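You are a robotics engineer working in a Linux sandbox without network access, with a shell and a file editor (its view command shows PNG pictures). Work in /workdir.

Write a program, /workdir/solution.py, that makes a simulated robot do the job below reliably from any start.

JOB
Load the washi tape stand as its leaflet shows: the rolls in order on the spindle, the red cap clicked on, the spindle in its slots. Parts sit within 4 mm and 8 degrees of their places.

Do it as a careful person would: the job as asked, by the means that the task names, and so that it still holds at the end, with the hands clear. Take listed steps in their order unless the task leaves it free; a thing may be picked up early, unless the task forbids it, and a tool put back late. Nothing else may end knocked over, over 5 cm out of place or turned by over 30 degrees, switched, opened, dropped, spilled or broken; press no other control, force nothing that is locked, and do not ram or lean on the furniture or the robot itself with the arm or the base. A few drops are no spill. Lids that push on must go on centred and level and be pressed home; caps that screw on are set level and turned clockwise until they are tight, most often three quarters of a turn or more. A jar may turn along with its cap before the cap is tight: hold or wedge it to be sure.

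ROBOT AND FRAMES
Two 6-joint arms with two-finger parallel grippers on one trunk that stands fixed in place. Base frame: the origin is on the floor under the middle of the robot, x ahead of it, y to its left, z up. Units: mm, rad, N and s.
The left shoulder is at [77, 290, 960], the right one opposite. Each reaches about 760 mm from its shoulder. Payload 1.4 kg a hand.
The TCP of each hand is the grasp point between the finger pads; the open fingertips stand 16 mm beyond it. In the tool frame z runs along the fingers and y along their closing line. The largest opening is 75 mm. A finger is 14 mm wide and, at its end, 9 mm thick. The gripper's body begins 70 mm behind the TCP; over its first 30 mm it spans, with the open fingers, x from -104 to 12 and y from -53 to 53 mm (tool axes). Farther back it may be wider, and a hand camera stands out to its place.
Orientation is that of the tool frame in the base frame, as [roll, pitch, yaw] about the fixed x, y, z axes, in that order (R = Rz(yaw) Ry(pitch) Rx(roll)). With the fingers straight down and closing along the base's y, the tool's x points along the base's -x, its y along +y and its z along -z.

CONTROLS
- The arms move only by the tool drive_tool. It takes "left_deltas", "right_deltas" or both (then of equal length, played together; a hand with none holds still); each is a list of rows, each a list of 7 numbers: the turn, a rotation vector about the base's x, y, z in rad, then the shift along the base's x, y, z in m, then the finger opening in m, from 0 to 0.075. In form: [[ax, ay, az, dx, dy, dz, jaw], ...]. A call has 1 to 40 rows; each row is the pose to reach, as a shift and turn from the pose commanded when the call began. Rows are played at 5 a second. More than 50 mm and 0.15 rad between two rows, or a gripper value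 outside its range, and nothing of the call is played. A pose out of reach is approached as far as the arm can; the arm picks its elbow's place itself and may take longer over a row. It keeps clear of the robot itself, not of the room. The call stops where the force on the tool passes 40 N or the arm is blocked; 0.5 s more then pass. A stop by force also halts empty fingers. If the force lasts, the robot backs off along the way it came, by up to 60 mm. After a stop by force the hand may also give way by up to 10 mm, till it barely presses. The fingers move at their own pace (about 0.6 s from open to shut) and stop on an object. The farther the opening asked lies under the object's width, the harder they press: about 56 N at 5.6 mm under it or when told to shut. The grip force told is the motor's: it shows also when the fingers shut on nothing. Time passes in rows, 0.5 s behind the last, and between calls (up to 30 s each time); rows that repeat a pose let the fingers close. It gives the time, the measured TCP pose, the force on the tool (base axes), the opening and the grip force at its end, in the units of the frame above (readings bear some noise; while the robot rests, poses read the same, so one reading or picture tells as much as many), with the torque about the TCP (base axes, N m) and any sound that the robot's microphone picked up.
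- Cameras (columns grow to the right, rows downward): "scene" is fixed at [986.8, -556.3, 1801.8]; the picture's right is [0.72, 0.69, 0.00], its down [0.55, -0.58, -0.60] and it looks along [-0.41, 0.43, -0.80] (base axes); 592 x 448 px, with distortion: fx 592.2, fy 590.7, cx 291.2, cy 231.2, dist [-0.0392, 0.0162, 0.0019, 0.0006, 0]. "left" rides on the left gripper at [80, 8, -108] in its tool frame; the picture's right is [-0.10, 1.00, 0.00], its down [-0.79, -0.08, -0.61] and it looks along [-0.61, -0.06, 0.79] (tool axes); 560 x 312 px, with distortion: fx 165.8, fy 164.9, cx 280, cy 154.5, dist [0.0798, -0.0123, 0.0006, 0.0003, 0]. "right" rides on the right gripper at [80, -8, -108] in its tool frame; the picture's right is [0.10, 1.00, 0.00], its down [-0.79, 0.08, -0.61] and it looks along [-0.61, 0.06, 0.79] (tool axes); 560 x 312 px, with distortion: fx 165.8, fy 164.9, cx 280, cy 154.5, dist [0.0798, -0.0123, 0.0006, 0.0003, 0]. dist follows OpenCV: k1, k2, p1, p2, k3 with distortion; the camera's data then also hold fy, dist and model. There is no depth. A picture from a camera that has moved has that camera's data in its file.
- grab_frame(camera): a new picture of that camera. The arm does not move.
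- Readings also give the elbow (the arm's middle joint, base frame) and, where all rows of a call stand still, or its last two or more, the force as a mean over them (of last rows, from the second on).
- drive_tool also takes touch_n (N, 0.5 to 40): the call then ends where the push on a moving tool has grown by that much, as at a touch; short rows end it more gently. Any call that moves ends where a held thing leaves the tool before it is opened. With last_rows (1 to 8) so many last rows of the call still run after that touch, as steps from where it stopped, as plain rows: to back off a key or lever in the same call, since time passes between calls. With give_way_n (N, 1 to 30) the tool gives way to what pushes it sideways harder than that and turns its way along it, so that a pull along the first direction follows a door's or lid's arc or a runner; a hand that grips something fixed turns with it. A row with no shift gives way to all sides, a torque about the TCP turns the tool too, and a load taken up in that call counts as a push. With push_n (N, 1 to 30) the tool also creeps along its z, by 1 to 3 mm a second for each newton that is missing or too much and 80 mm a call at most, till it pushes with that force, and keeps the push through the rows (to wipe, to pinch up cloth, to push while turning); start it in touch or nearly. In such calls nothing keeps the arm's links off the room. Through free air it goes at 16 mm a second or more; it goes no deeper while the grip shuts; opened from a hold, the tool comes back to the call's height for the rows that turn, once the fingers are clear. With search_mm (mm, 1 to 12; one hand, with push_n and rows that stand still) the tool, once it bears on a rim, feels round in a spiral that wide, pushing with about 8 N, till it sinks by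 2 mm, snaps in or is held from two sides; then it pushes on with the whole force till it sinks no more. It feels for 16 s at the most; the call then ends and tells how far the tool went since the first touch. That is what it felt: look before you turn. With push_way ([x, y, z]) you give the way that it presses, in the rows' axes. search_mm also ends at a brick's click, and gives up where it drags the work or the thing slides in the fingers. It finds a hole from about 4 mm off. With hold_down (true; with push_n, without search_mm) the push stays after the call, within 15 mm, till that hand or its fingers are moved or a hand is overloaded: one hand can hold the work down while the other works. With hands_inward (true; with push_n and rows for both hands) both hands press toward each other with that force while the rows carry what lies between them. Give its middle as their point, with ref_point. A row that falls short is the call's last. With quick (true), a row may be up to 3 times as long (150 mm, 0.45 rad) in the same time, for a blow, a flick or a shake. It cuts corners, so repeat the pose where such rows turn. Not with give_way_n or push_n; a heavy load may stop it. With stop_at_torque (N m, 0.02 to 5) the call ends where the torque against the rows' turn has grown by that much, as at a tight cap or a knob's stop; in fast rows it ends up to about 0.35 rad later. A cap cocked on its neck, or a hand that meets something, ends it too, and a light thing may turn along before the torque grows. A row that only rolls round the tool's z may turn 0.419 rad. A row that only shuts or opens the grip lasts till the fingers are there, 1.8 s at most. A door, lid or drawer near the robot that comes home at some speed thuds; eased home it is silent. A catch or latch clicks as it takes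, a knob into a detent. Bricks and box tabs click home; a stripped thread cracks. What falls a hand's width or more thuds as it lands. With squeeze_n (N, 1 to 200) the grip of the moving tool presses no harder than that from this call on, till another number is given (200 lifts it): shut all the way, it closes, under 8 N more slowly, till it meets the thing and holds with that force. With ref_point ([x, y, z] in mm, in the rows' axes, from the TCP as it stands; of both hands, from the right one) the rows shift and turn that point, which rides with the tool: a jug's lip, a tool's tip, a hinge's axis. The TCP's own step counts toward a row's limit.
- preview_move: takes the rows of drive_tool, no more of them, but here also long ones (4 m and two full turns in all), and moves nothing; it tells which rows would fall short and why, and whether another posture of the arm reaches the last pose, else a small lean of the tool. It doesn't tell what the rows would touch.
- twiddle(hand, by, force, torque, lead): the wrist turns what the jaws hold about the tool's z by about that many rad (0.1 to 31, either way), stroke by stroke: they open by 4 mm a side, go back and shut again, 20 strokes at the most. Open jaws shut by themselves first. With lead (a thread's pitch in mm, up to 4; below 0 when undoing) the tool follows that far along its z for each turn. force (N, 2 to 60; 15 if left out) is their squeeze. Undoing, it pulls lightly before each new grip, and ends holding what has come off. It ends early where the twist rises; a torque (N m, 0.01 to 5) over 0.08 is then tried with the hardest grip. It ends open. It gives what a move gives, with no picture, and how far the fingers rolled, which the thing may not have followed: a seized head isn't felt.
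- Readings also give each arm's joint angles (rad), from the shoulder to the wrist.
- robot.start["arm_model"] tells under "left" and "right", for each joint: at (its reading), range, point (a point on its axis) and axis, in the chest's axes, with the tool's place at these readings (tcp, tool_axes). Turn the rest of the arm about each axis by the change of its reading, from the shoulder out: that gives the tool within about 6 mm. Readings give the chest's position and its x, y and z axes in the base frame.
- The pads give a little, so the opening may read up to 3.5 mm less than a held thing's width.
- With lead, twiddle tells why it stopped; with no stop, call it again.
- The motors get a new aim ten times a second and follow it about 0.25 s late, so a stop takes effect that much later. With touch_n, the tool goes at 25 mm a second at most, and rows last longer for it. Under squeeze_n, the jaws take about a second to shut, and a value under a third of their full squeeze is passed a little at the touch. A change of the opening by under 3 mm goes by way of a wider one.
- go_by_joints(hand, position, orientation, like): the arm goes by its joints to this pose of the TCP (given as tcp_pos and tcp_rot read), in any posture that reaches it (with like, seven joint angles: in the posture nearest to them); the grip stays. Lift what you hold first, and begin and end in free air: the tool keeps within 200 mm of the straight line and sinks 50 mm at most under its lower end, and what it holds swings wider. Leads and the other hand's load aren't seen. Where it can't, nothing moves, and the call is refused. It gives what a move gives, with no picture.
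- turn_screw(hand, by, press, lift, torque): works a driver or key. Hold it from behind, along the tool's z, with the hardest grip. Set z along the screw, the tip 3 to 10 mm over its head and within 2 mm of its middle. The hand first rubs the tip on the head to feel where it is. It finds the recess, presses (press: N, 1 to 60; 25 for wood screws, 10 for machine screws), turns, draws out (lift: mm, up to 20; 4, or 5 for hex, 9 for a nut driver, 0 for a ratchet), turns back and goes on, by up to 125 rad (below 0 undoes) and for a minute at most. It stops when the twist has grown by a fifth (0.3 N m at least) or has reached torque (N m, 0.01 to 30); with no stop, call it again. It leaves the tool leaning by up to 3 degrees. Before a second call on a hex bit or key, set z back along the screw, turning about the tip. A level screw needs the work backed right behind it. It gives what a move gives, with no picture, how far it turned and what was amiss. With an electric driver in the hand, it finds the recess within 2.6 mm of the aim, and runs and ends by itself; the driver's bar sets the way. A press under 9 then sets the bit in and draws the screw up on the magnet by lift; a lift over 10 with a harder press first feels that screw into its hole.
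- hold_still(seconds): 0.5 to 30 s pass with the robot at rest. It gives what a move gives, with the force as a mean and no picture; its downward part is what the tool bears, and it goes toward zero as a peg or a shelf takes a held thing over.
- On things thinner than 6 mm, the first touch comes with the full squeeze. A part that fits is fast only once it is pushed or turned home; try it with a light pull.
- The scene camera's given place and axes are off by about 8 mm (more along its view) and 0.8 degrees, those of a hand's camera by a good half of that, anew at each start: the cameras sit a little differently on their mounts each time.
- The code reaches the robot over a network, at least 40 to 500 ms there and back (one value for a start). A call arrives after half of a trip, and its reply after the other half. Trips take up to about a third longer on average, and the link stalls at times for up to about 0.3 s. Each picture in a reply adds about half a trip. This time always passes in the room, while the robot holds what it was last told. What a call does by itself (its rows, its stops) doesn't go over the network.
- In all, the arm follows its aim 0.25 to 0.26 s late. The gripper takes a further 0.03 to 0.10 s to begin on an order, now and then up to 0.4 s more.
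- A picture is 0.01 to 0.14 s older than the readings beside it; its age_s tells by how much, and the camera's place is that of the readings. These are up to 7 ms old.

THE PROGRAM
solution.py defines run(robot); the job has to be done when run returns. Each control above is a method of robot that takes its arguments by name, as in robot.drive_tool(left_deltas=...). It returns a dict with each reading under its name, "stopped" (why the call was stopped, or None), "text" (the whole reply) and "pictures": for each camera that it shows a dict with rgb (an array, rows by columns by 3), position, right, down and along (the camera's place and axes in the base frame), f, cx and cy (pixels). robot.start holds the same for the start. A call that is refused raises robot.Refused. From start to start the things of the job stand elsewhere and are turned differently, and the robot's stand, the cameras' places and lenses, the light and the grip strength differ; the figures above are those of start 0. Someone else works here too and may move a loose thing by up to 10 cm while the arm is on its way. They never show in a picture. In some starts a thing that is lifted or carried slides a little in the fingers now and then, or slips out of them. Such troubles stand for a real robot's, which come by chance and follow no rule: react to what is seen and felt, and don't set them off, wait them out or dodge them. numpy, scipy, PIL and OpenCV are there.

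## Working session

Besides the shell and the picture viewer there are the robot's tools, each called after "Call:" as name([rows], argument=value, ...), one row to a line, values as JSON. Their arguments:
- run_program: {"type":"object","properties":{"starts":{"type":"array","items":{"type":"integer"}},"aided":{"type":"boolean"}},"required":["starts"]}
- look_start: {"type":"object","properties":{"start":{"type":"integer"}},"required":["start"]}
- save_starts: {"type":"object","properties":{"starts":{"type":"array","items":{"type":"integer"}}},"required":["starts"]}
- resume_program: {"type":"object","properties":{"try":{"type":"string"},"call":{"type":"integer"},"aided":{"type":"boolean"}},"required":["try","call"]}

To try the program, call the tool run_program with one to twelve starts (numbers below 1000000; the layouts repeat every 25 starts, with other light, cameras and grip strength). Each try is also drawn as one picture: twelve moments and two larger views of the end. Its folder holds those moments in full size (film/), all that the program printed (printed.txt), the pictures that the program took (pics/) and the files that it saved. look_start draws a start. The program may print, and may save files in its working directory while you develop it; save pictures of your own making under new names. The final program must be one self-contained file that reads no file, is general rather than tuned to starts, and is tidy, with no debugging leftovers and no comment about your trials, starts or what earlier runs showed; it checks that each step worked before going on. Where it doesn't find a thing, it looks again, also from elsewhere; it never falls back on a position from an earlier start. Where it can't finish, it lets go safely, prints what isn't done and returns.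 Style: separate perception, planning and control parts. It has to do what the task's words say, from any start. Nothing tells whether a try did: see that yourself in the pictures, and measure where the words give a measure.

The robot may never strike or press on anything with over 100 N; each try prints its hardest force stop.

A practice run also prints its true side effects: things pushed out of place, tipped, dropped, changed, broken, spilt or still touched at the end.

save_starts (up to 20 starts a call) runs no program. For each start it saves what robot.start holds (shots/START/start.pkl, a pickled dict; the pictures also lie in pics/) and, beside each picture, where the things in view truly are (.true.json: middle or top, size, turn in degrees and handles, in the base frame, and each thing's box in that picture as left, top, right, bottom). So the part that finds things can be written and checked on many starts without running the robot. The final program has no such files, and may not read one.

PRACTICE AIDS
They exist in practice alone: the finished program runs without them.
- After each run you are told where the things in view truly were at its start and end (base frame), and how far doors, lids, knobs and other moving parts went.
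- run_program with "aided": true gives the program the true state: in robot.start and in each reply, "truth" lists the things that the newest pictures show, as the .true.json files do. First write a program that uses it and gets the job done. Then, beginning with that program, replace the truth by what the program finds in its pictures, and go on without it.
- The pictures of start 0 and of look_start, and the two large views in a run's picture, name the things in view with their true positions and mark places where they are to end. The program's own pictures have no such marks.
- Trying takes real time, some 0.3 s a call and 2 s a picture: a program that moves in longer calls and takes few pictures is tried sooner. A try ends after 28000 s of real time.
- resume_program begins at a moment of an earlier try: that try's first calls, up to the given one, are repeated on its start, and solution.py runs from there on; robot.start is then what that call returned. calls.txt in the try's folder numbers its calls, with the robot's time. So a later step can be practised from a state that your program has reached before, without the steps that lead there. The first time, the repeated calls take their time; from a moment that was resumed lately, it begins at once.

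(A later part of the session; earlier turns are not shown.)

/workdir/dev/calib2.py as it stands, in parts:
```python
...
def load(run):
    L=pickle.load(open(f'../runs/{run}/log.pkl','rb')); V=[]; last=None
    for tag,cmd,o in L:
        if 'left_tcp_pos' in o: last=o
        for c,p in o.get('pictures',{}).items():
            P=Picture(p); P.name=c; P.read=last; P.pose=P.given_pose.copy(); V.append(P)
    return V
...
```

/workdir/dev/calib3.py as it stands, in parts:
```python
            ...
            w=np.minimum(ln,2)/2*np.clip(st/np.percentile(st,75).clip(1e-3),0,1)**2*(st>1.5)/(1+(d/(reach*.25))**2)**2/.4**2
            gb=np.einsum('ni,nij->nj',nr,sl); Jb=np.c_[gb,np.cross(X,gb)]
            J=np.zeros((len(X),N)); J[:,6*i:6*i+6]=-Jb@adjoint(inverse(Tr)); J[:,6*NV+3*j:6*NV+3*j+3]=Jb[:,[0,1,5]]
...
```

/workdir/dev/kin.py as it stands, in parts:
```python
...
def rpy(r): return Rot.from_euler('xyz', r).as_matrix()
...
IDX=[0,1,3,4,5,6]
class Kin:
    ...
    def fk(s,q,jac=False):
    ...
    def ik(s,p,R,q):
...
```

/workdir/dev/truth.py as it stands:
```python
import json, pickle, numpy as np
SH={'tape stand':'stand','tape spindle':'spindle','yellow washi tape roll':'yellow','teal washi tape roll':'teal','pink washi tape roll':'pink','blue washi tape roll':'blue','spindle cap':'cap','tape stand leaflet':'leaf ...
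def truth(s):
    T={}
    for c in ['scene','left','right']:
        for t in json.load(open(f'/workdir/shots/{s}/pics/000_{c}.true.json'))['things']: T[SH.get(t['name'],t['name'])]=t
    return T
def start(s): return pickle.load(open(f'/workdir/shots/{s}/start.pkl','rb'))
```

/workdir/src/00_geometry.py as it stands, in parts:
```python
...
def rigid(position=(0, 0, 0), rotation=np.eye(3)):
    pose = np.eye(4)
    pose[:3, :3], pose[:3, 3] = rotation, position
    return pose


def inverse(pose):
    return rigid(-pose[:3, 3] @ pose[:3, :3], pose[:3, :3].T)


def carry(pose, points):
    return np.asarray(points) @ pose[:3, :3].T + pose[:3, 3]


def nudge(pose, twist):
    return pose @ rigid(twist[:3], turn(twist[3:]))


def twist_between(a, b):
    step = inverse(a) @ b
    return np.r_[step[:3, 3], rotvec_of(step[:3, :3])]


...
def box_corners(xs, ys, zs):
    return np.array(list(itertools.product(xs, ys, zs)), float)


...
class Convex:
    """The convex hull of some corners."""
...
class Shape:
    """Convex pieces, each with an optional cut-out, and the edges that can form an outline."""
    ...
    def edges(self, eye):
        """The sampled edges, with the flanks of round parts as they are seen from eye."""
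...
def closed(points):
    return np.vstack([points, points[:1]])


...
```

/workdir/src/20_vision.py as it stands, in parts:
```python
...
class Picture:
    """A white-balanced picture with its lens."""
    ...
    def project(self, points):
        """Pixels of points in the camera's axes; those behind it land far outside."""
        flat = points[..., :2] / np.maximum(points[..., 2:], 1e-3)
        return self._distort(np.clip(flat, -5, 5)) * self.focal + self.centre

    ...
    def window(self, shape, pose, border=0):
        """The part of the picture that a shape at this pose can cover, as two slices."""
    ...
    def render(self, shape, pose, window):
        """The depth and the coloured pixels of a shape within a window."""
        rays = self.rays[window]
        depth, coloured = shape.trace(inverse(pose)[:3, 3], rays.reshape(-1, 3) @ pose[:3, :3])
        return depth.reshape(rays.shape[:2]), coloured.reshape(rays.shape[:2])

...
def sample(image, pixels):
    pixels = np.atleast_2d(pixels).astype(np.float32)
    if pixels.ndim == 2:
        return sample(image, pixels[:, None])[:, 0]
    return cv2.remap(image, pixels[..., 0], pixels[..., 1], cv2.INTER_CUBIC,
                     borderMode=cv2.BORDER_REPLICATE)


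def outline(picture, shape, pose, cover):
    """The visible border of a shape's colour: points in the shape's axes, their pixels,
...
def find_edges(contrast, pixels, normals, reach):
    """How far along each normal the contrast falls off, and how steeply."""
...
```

```bash
cd /workdir/dev; export OMP_NUM_THREADS=1 OPENBLAS_NUM_THREADS=1
cat > err2.py <<'E'
from calib2 import *
from kin import *
from scipy.optimize import least_squares
g,poses,V=pickle.load(open('fine.pkl','rb'))
for hand in ['right','left']:
  K=Kin(start(0),hand)
  D=[(np.array(read[name+'_joint angles'])[IDX],pose,given,read) for run,name,pose,given,read in V if name==hand and 'start0' in run]
  def res(x,sag):
    r=[]
    for q,pose,given,read in D:
        tool=rigid(read[hand+'_tcp_pos'],rpy(read[hand+'_tcp_rot'])); mount=inverse(tool)@given
        q,_=K.ik(tool[:3,3],tool[:3,:3],q)
        p,R,J=K.fk(q,True); dq=x[:6].copy()
        pm=p-R[:,2]*130-R[:,0]*44
        lever=-(J[2]+np.cross(J[3:].T,pm-p)[:,2])/500
        dq+=sag*x[12:18]*lever
        p,R=K.fk(q+dq); t=twist_between(nudge(rigid(p,R)@mount,x[6:12]),pose); r+=list(t*[1,1,1,200,200,200])
    return np.r_[r,x[:6]/.03*.5,x[6:9]/4*.5,x[9:12]/.008*.5,x[12:]/.02*.5]
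  for sag in(0,1):
    s=least_squares(res,np.zeros(18),args=(sag,),x_scale=np.r_[[.01]*6,1,1,1,[.01]*9]); r=s.fun[:-18].reshape(-1,6)
    print(hand,sag,'dq',s.x[:6]*1000,'mount',s.x[6:9],np.degrees(s.x[9:12]),'sag',s.x[12:]*1000,'\n   rms',r.std(0)[:3],np.degrees(r.std(0)[3:]/200))
ims=[]
for s in range(8):
    st=start(s)
    for hand in ['left','right']:
        tool=rigid(st[hand+'_tcp_pos'],rpy(st[hand+'_tcp_rot'])); P=Picture(st['pictures'][hand]); m=inverse(tool)@P.given_pose
        print(s,hand,m[:3,3].round(1),m[:3,2].round(3).tolist(),P.focal,P.centre,P.dist)
        if hand=='right':
            im=cv2.resize(np.clip(P.rgb[120:200,200:360,::-1]*1.3,0,255).astype(np.uint8),None,fx=2.5,fy=2.5,interpolation=cv2.INTER_CUBIC)
            for y in(-37.5,37.5):
                u=P.project(carry(inverse(m),np.array([0,y,16.]))); cv2.circle(im,tuple(((u-[200,120]+.5)*2.5).astype(int)),2,(0,255,0),-1)
            ims.append(im)
cv2.imwrite('z.png',np.vstack([np.hstack(ims[:4]),np.hstack(ims[4:])]))
E
python3 err2.py
```

```text
right 0 dq [-14.92  18.9  -17.33  30.73  -8.67 -19.8 ] mount [ 0.59 -4.12 -0.55] [0.3  0.52 0.28] sag [0. 0. 0. 0. 0. 0.] 
   rms [0.95 1.25 0.67] [0.16 0.16 0.13]
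right 1 dq [-15.19  30.38 -36.74  30.16  -8.89 -20.1 ] mount [ 0.68 -4.   -0.23] [0.3  0.52 0.28] sag [  0.   -15.02  41.74  -1.39   4.25   0.  ] 
   rms [0.95 1.08 0.67] [0.12 0.16 0.13]
left 0 dq [-14.28  -0.68   4.91   1.63 -23.79   1.87] mount [-3.27 -2.58 -5.35] [ 0.4  -0.17 -0.03] sag [0. 0. 0. 0. 0. 0.] 
   rms [0.71 0.46 0.36] [0.08 0.23 0.1 ]
left 1 dq [-14.16  -9.97   5.28   1.48 -23.37   2.01] mount [-3.18 -2.66 -5.16] [ 0.41 -0.19 -0.05] sag [ 0.   12.81  0.27  3.71  5.86  0.04] 
   rms [0.69 0.42 0.38] [0.09 0.23 0.07]
0 left [  79.7    8.1 -107.8] [-0.609, -0.061, 0.791] [165.8 164.9] [280.  154.5] [ 0.08 -0.01  0.    0.    0.  ]
0 right [  78.8   -7.4 -107.2] [-0.609, 0.059, 0.791] [165.8 164.9] [280.  154.5] [ 0.08 -0.01  0.    0.    0.  ]
1 left [  80.2    8.2 -107.8] [-0.607, -0.058, 0.792] [165.8 164.9] [280.  154.5] [ 0.08 -0.01  0.    0.    0.  ]
1 right [  81.3   -6.9 -106.7] [-0.608, 0.061, 0.792] [165.8 164.9] [280.  154.5] [ 0.08 -0.01  0.    0.    0.  ]
2 left [  80.2    7.7 -107.7] [-0.608, -0.06, 0.792] [165.8 164.9] [280.  154.5] [ 0.08 -0.01  0.    0.    0.  ]
2 right [  80.6   -7.3 -107.4] [-0.608, 0.059, 0.792] [165.8 164.9] [280.  154.5] [ 0.08 -0.01  0.    0.    0.  ]
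3 left [  80.5    8.1 -108. ] [-0.61, -0.061, 0.79] [165.8 164.9] [280.  154.5] [ 0.08 -0.01  0.    0.    0.  ]
3 right [  80.9   -6.5 -107.4] [-0.611, 0.058, 0.79] [165.8 164.9] [280.  154.5] [ 0.08 -0.01  0.    0.    0.  ]
4 left [  80.4    7.6 -107.9] [-0.611, -0.059, 0.79] [165.8 164.9] [280.  154.5] [ 0.08 -0.01  0.    0.    0.  ]
4 right [  84.2   -8.7 -105.2] [-0.609, 0.06, 0.791] [165.8 164.9] [280.  154.5] [ 0.08 -0.01  0.    0.    0.  ]
5 left [  79.7    8.2 -108.2] [-0.607, -0.061, 0.793] [165.8 164.9] [280.  154.5] [ 0.08 -0.01  0.    0.    0.  ]
5 right [  79.7   -6.3 -107.1] [-0.608, 0.059, 0.792] [165.8 164.9] [280.  154.5] [ 0.08 -0.01  0.    0.    0.  ]
6 left [  80.4    7.8 -107.8] [-0.611, -0.059, 0.79] [165.8 164.9] [280.  154.5] [ 0.08 -0.01  0.    0.    0.  ]
6 right [  80.3   -7.  -107.5] [-0.61, 0.059, 0.79] [165.8 164.9] [280.  154.5] [ 0.08 -0.01  0.    0.    0.  ]
7 left [  80.5    8.2 -107.7] [-0.61, -0.06, 0.79] [165.8 164.9] [280.  154.5] [ 0.08 -0.01  0.    0.    0.  ]
7 right [  80.9   -7.1 -107.4] [-0.61, 0.061, 0.79] [165.8 164.9] [280.  154.5] [ 0.08 -0.01  0.    0.    0.  ]
```

View /workdir/dev/z.png

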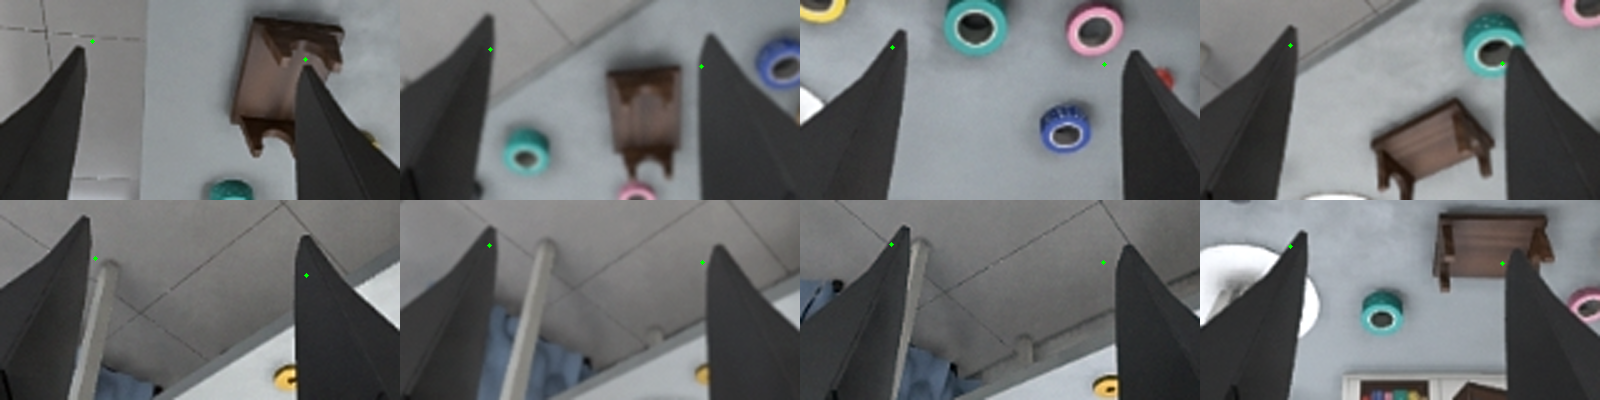

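```bash
cd /workdir/dev; export OMP_NUM_THREADS=1 OPENBLAS_NUM_THREADS=1; cat > err3.py <<'E'
from calib2 import *
from kin import *
from scipy.optimize import least_squares
g,poses,V=pickle.load(open('fine.pkl','rb'))
for hand in ['right']:
  K=Kin(start(0),hand)
  D=[(np.array(read[name+'_joint angles'])[IDX],pose,given,read) for run,name,pose,given,read in V if name==hand and 'start0' in run]
  M=[inverse(rigid(read[hand+'_tcp_pos'],rpy(read[hand+'_tcp_rot'])))@given for q,pose,given,read in D]
  def res(x,mode):
    r=[]
    for (q,pose,given,read),m in zip(D,M):
        tool=rigid(read[hand+'_tcp_pos'],rpy(read[hand+'_tcp_rot'])); mount=M[3]
        if mode=='cam': tool=given@inverse(mount)
        if mode!='joints': q,_=K.ik(tool[:3,3],tool[:3,:3],q)
        p,R=K.fk(q+x[:6]); t=twist_between(nudge(rigid(p,R)@mount,x[6:12]),pose); r+=list(t*[1,1,1,200,200,200])
    return np.r_[r,x[:6]/.03*.5,x[6:9]/4*.5,x[9:12]/.008*.5]
  for mode in('cam','joints','tcp'):
    s=least_squares(res,np.zeros(12),args=(mode,),x_scale=np.r_[[.01]*6,1,1,1,[.01]*3]); r=s.fun[:-12].reshape(-1,6)
    print(hand,mode,'dq',s.x[:6]*1000,'mount',s.x[6:9],np.degrees(s.x[9:12]),'\n   rms',r.std(0)[:3],np.degrees(r.std(0)[3:]/200))
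  for (q,pose,given,read),m,e in zip(D,M,r):
    p,R,J=K.fk(q,True); T=pose; w=T[:3,:3]@e[3:]/200; v=T[:3,:3]@e[:3]+np.cross(w,p-T[:3,3])
    print(q,m[:3,3],'res',e[:3].round(1),'dq',(1000*np.linalg.solve(J,np.r_[v,w])).round(0))
for s in range(30):
    st=start(s); o=[]
    for hand in ['left','right']:
        tool=rigid(st[hand+'_tcp_pos'],rpy(st[hand+'_tcp_rot'])); m=inverse(tool)@Picture(st['pictures'][hand]).given_pose; o+=[m[:3,3].round(1),(np.array(st['arm_model'][hand]['tcp'])+st['chest position']-tool[:3,3]).round(1)]
    if s%3==1: print(s,*o)
E
python3 err3.py
```

```text
right cam dq [-14.88  18.94 -17.21  30.53  -8.68 -19.79] mount [ 0.58 -4.08 -0.57] [0.31 0.52 0.28] 
   rms [0.95 1.25 0.67] [0.16 0.16 0.13]
right joints dq [-14.47  24.08 -23.41  30.88  -8.42 -20.08] mount [ 0.1  -4.61 -1.84] [0.3  0.47 0.27] 
   rms [0.94 1.5  0.72] [0.19 0.15 0.14]
right tcp dq [-14.26  24.2  -23.54  30.79  -8.27 -19.92] mount [ 0.19 -4.5  -1.86] [0.28 0.48 0.27] 
   rms [0.92 1.46 0.7 ] [0.18 0.14 0.13]
[0.43 0.53 1.64 0.96 1.57 0.01] [  78.99   -7.45 -107.44] res [0.6 0.7 0.1] dq [ 0. -1. -3. -0. -2.  4.]
[0.43 0.64 1.73 0.76 1.57 0.01] [  78.67   -7.48 -107.66] res [1.3 1.4 0.3] dq [ 3. -1. -4.  1. -1.  5.]
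[ 0.44  0.33  2.35 -0.04  1.57  0.01] [  79.58   -7.61 -106.88] res [-0.2 -1.7  1.3] dq [ -2.   7.   2. -10.  -6.  -1.]
[0.44 0.83 1.14 0.98 1.57 0.  ] [  79.04   -7.52 -107.48] res [ 0.6  2.1 -0.1] dq [  1.   5. -16.  11.  -3.   2.]
[0.47 0.72 1.5  0.55 1.75 0.42] [  79.07   -7.22 -107.24] res [0.7 0.3 1.3] dq [ -1.   7. -10.   5.  -2.   2.]
[0.52 0.6  1.69 0.5  1.77 0.47] [  78.82   -7.45 -107.02] res [-0.4 -0.2  1.1] dq [-2.  4. -3. -1. -5. -3.]
[ 0.43  1.15  0.6   1.39  1.57 -0.96] [  79.16   -8.87 -107.67] res [0.6 3.5 0.5] dq [  5.   6. -23.  12.  -4.   5.]
[ 0.62  0.55  1.59  0.5   1.52 -0.07] [  79.51   -8.02 -107.01] res [ 0.1 -2.3 -0.6] dq [-0. -3. 12. -8. -3. -2.]
[ 0.7   0.81  1.12  0.68  1.56 -0.01] [  79.17   -8.   -106.94] res [-0.2  0.3 -0.4] dq [ 0.  3. -5.  8. -1. -3.]
[ 0.7   0.71  1.55  0.38  1.56 -0.  ] [  79.41   -8.01 -106.98] res [-0.6 -1.1 -0.5] dq [-1.  3.  0.  4. -2. -4.]
[0.73 0.71 1.58 0.66 1.57 0.03] [  79.02   -7.74 -107.22] res [-1.5 -1.1 -0.3] dq [-3. -1.  6. -4.  3. -2.]
[0.73 0.71 1.58 0.67 1.57 0.04] [  78.92   -7.77 -107.3 ] res [-1.6 -0.9 -0.4] dq [-3. -2.  5. -3.  3. -3.]
[0.73 0.71 1.58 0.67 1.57 0.04] [  78.92   -7.77 -107.3 ] res [-1.5 -0.8 -0.4] dq [-3. -1.  4. -2.  3. -3.]
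[0.51 0.65 1.42 1.08 1.56 0.5 ] [  79.05   -7.32 -107.87] res [ 0.8  1.1 -0.2] dq [ 1.  2. -7.  4.  3.  3.]
[ 0.76  0.73  1.28  1.11  1.56 -0.78] [  79.22   -9.68 -107.43] res [-0.  -1.4 -1.3] dq [-3. -6. 10. -4.  2. -4.]
[0.66 0.79 1.19 1.15 1.57 0.29] [  79.02   -7.64 -107.47] res [ 1.5  0.3 -0.2] dq [ 4.  1. -4.  2.  4.  2.]
1 [  80.2    8.2 -107.8] [ 0.1 -0.1  0. ] [  81.3   -6.9 -106.7] [ 0.3 -0.3  0.1]
4 [  80.4    7.6 -107.9] [0.2 0.  0.1] [  84.2   -8.7 -105.2] [ 0.  -0.2  0. ]
7 [  80.5    8.2 -107.7] [-0.2  0.   0. ] [  80.9   -7.1 -107.4] [-0.3 -0.1  0.1]
10 [  79.6    7.4 -108.1] [ 0.1 -0.2  0.2] [  79.1   -8.5 -107.7] [ 0.1 -0.2  0.2]
13 [  79.3    7.9 -107.9] [-0.3  0.1  0. ] [  79.1   -8.1 -107.5] [-0.3  0.2 -0.1]
16 [  79.7    8.6 -108.1] [0.3 0.  0.1] [  79.1   -6.5 -107.6] [0.3 0.  0.1]
19 [  80.     8.2 -107.9] [0.2 0.  0.3] [  80.3   -7.1 -107.5] [ 0.  -0.1  0.1]
22 [  80.4    7.8 -107.8] [0.  0.  0.1] [  80.9   -7.6 -107.6] [0.1 0.  0.2]
25 [  80.6    8.  -107.9] [ 0.1  0.4 -0.2] [  81.4   -7.3 -107.3] [-0.1  0.3 -0.2]
28 [  79.2    7.5 -108.2] [0.3 0.1 0.2] [  79.4   -9.  -107.3] [0. 0. 0.]
```

```bash
cd /workdir/dev; export OMP_NUM_THREADS=1 OPENBLAS_NUM_THREADS=1; cat > fing0.py <<'E'
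from calib2 import *
from kin import rpy
g,poses,F=pickle.load(open('fine.pkl','rb'))
V=load('005_start0')+load('006_start0')+load('007_start25')
for P,f in zip(V,F): P.pose=f[2]
# z, x far, x near, y inner, y outer
SEC=np.array([[16,-3,3,1,4],[8,-6,5,0,7],[0,-12,6,0,11],[-20,-32,8,0,19],[-45,-58,10,0,27],[-68,-80,12,0,32]],float)
def finger(sec,s):
    rects=np.array([[(xa,s*ya,z),(xb,s*ya,z),(xb,s*yb,z),(xa,s*yb,z)] for z,xa,xb,ya,yb in sec])
    return Shape([(Convex(np.vstack(rects[i:i+2])),None) for i in range(len(sec)-1)],[rects[:,k] for k in range(4)]+[closed(rects[0])])
def tool_of(P,mt):
    m=inverse(rigid(P.read['right_tcp_pos'],rpy(P.read['right_tcp_rot'])))@P.given_pose
    return P.pose@inverse(nudge(m,mt))
def overlay(P,tool,w,sec,sc,rad):
    c=P.project(carry(inverse(P.pose)@tool,np.array([-25,0,-35.]))).astype(int); x,y=np.clip(c-rad,0,[P.width-2*rad[0],P.height-2*rad[1]])
    im=cv2.resize((255*np.clip(P.rgb[y:y+2*rad[1],x:x+2*rad[0],::-1]/200,0,1)**.6).astype(np.uint8),None,fx=sc,fy=sc,interpolation=cv2.INTER_CUBIC)
    pts=[(X+[0,s*w/2,0],(0,255,0)) for s in(-1,1) for X,_ in finger(sec,s).lines]
    B=box_corners((-104,12),(-53,53),(-100,-70))
    pts+=[(np.linspace(a,b,25),(0,0,255)) for a in B for b in B if (a!=b).sum()==1]
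    for X,col in pts:
        for u in P.project(carry(inverse(P.pose)@tool,X)): cv2.circle(im,tuple(((u-[x,y]+.5)*sc-.5).round().astype(int)),1,col,-1)
    return im
if __name__=='__main__':
    mt=np.r_[.6,-4.1,-.55,np.radians([.3,.52,.28])]
    a=[overlay(V[i],tool_of(V[i],mt),w,SEC,3,np.array([150,75])) for i,w in((14,75),(15,40))]
    b=[]
    for i in (28,31,34,37):
        print([V[i+k].name for k in range(3)])
        b.append(overlay(V[i+1],tool_of(V[i],mt*0),75,SEC,5,np.array([45,45])))
    c=[overlay(V[i+2],tool_of(V[i],mt*0),75,SEC,3,np.array([75,75])) for i in (28,31,34,37)]
    cv2.imwrite('z.png',np.vstack([np.hstack(a),np.hstack(b),np.hstack(c)]))
E
python3 fing0.py
```

```text
['right', 'left', 'scene']
['right', 'left', 'scene']
['right', 'left', 'scene']
['right', 'left', 'scene']
```

View /workdir/dev/z.png

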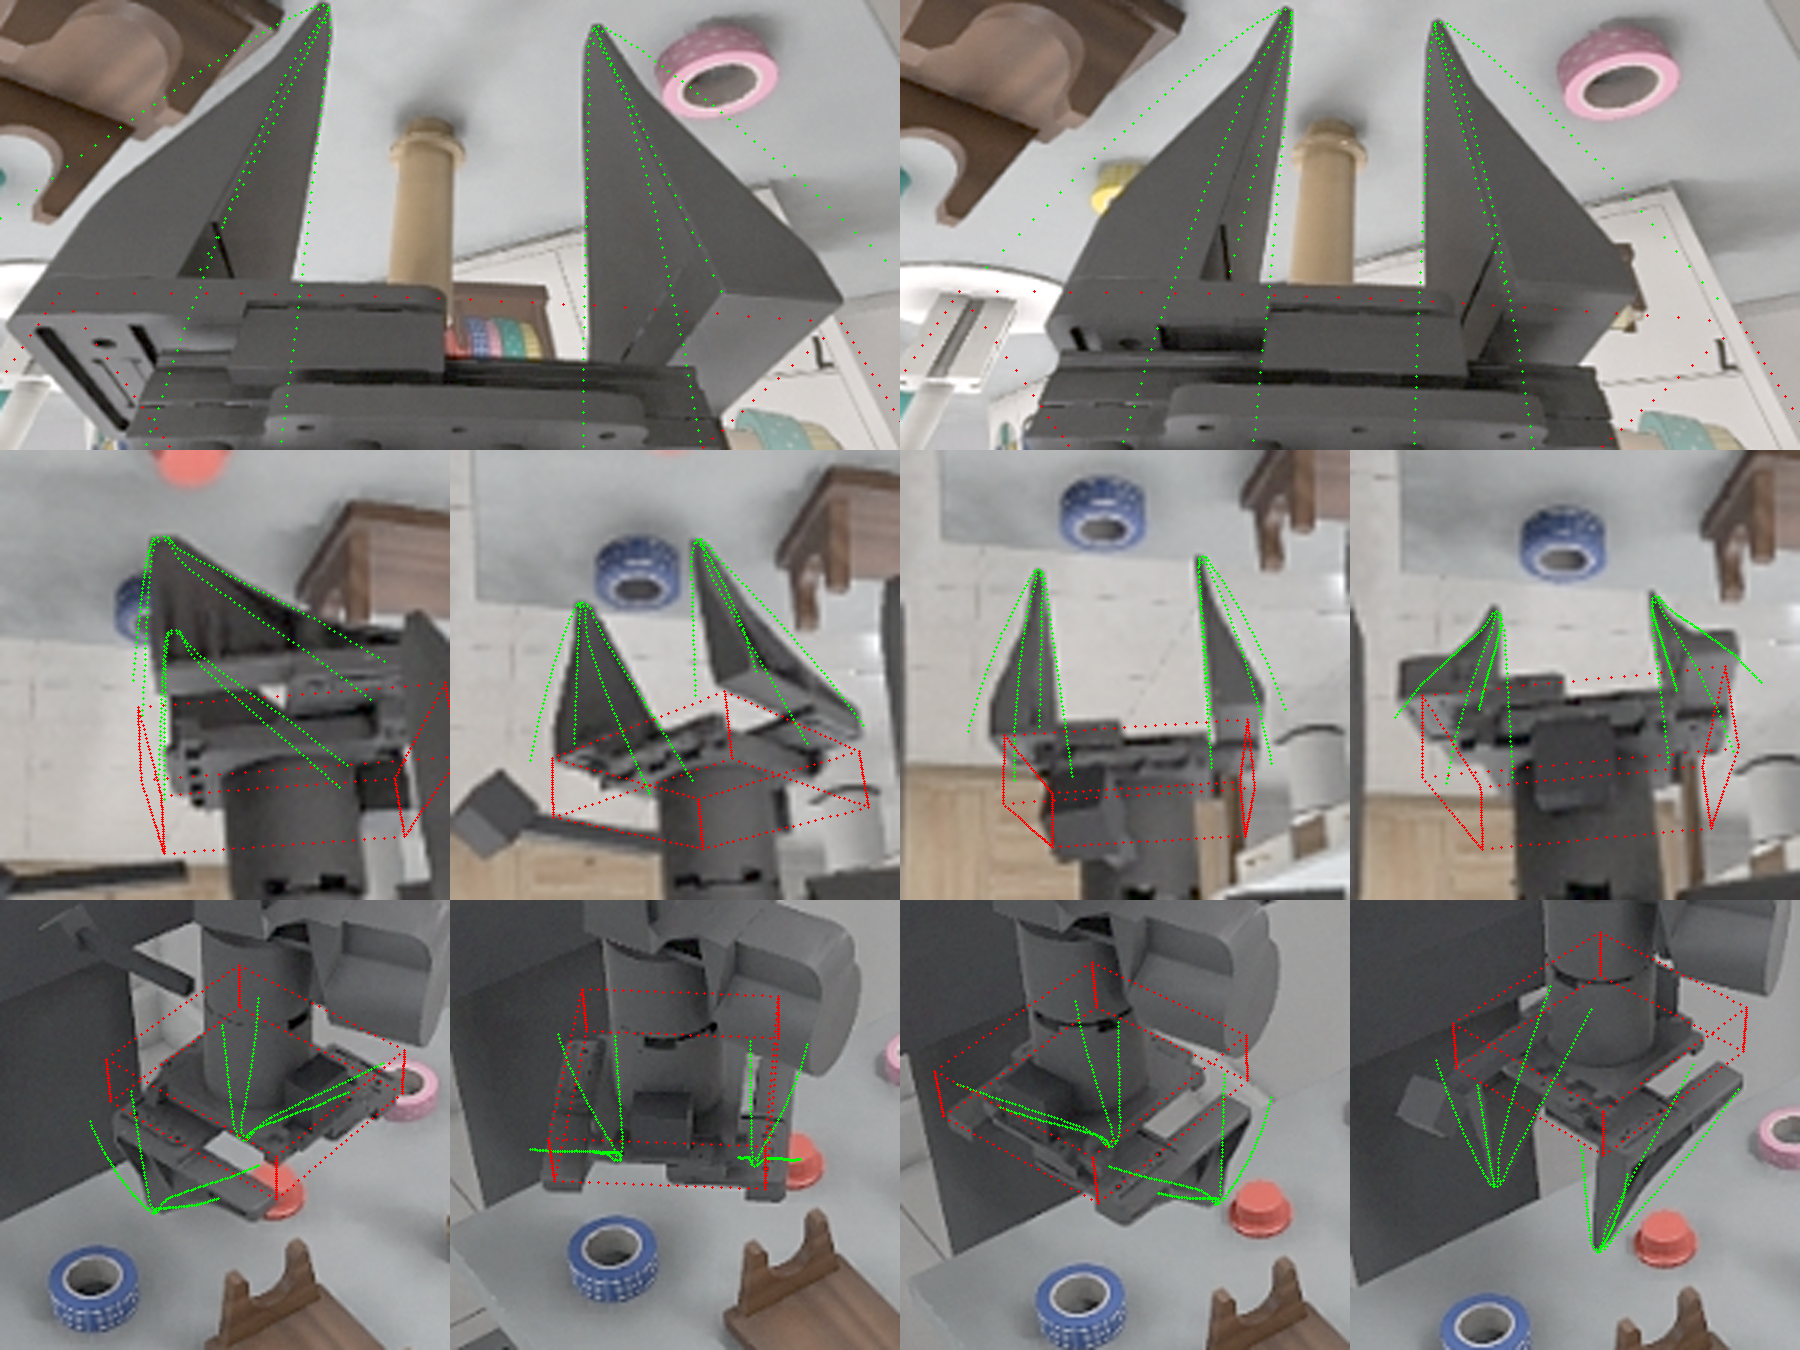

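```bash
cd /workdir/dev; export OMP_NUM_THREADS=1 OPENBLAS_NUM_THREADS=1; cat > fing1.py <<'E'
from fing0 import *
SEC0=np.array([[16,-3,2,1,3.3],[9,-6,3,0,4.5],[0,-11,3,0,6.5],[-15,-22,3,0,10.5],[-35,-44,3,0,16],[-52,-68,3,0,20]],float)
items=[]  # picture, base pose of tool in camera, width, group, sigma
def nominal(P,read,hand): return inverse(P.given_pose)@rigid(read[hand+'_tcp_pos'],rpy(read[hand+'_tcp_rot']))
gi=0
for s in range(30):
    st=start(s)
    for hand in('left','right'):
        P=Picture(st['pictures'][hand]); items.append([P,nominal(P,st,hand),75,gi,'own']); gi+=1
for i,w in((14,75),(15,40),(16,0),(12,75)): items.append([V[i],nominal(V[14],V[14].read,'right'),w,gi,'own2'])
gi+=1
for i in (28,31,34,37):
    for k in(1,2): items.append([V[i+k],inverse(V[i+k].pose)@tool_of(V[i],np.zeros(6)),75,gi,'ext']); gi+=1
X6=np.zeros((gi,6)); sec=SEC0.copy()
# coarse: shift search on darkness
done=set()
for P,T0,w,gi_,kind in items:
    if kind=='ext' or gi_ in done: continue
    done.add(gi_); con=-P.rgb.mean(2); sh=[finger(sec,s) for s in(-1,1)]
    U=[];Nn=[]
    for s,f in zip((-1,1),sh):
        X,u,nr,ln,sl=outline(P,f,T0@rigid((0,s*w/2,0)),np.full((P.height,P.width),np.inf)); k=X[:,2]>-20; U.append(u[k]);Nn.append(nr[k])
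    U=np.vstack(U);Nn=np.vstack(Nn)
    best=max(((a,b) for a in range(-14,15) for b in range(-14,15)),key=lambda d:np.clip(sample(con,U+d-1.5*Nn)-sample(con,U+d+1.5*Nn),-40,40).sum())
    X6[gi_,:3]=T0[:3,:3].T@np.r_[np.array(best)*147/165,0]
for it,reach in enumerate([5,4,3,3,2,2,2,2]):
    sh={s:finger(sec,s) for s in(-1,1)}; N=X6.size+24; H=np.zeros((N,N)); b=np.zeros(N); res=[]
    A={s:sh[s].edges(np.ones(3))[0] for s in(-1,1)}; dA={}
    for s in(-1,1):
        dA[s]=[]
        for k in range(24):
            s2=sec.copy(); s2[k//4,1+k%4]+=1e-5; dA[s].append((finger(s2,s).edges(np.ones(3))[0]-A[s])/1e-5)
        dA[s]=np.array(dA[s])
    for P,T0,w,gi_,kind in items:
        T=nudge(T0,X6[gi_]); con=-P.rgb.mean(2)
        for s in(-1,1):
            cov=np.full((P.height,P.width),np.inf); To=T@rigid((0,-s*w/2,0)); win=P.window(sh[-s],To); cov[win]=P.render(sh[-s],To,win)[0]-5
            X,u,nr,ln,sl=outline(P,sh[s],T@rigid((0,s*w/2,0)),cov)
            k=X[:,2]>-50; X,u,nr,ln,sl=X[k],u[k],nr[k],ln[k],sl[k]
            if len(X)<3: continue
            d,st=find_edges(con,u,nr,reach); wt=np.minimum(ln,2)/2*np.clip(st/20,0,1)**2/(1+(d/(reach*.25))**2)**2/.4**2*(5 if kind!='own' else 1)
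            gb=np.einsum('ni,nij->nj',nr,sl); J=np.zeros((len(X),N)); J[:,6*gi_:6*gi_+6]=np.c_[gb,np.cross(X+[0,s*w/2,0],gb)]
            idx=[np.abs(A[s]-x).sum(1).argmin() for x in X]; J[:,-24:]=np.einsum('knj,nj->nk',dA[s][:,idx],gb)
            H+=J.T@(J*wt[:,None]); b+=J.T@(wt*d); res+=list(d[st>10])
    sig=np.r_[np.tile([3,3,3,.005,.005,.005],len(X6)),np.tile([3,2,.5,2],6)]; sig[-22-0]=.5
    cur=np.r_[X6.ravel(),(sec-SEC0)[:,1:].ravel()]
    x=np.linalg.solve(H+np.diag(1/sig**2),b-cur/sig**2); X6+=x[:-24].reshape(-1,6); sec[:,1:]+=x[-24:].reshape(6,4)
    print(it,np.median(np.abs(res))*1.48)
print(sec); print('mean',X6[:60].mean(0)*[1,1,1,57,57,57],'std',X6[:60].std(0)*[1,1,1,57,57,57]); print(X6[60:]*[1,1,1,57,57,57])
def ov(k,sc,rad):
    P,T0,w,gi_,kind=items[k]; return overlay(P,P.pose@nudge(T0,X6[gi_]),w,sec,sc,np.array(rad))
cv2.imwrite('z.png',np.vstack([np.hstack([ov(k,3,[150,75]) for k in(60,61)]),np.hstack([ov(k,5,[45,45]) for k in(64,66,68,70)])]))
E
time python3 fing1.py
```

```text
0 1.7647440841794013
1 0.5430712097883225
2 0.19857540905475615
3 0.1530900776386261
4 0.14469492718577384
5 0.1374879539012909
6 0.136190787255764
7 0.13446096524596216
[[ 16.    -5.12   5.29  -0.02   2.49]
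 [  9.   -10.98   6.37  -0.19   3.12]
 [  0.   -18.81   6.24  -0.12   4.66]
 [-15.   -32.42   7.37   0.84   6.8 ]
 [-35.   -50.08   7.09   2.02  15.6 ]
 [-52.   -72.24   7.53   3.57  22.15]]
mean [ 0.4  -0.1  -0.99  0.05 -0.02  0.06] std [3.69 2.87 4.27 0.29 0.2  0.21]
[[-4.36 -1.89 -4.16  0.4  -0.15  0.25]
 [-1.52  2.04 -0.1   0.75  0.5  -0.26]
 [-0.58  1.68  2.26 -0.13  0.47  0.3 ]
 [ 2.69  3.29 -2.49  0.93  0.31  0.03]
 [ 0.17  0.65  1.54  0.    0.16 -0.1 ]
 [ 2.61 -0.74  0.43  0.44 -0.05 -0.08]
 [-0.96 -1.35  2.76  0.8   0.54 -0.43]
 [-5.45  1.48  1.15  0.1   0.28 -0.02]
 [-0.53 -2.29 -4.07 -0.87  0.26  0.33]]
real	0m34.882s
user	0m32.892s
sys	0m1.377s
```

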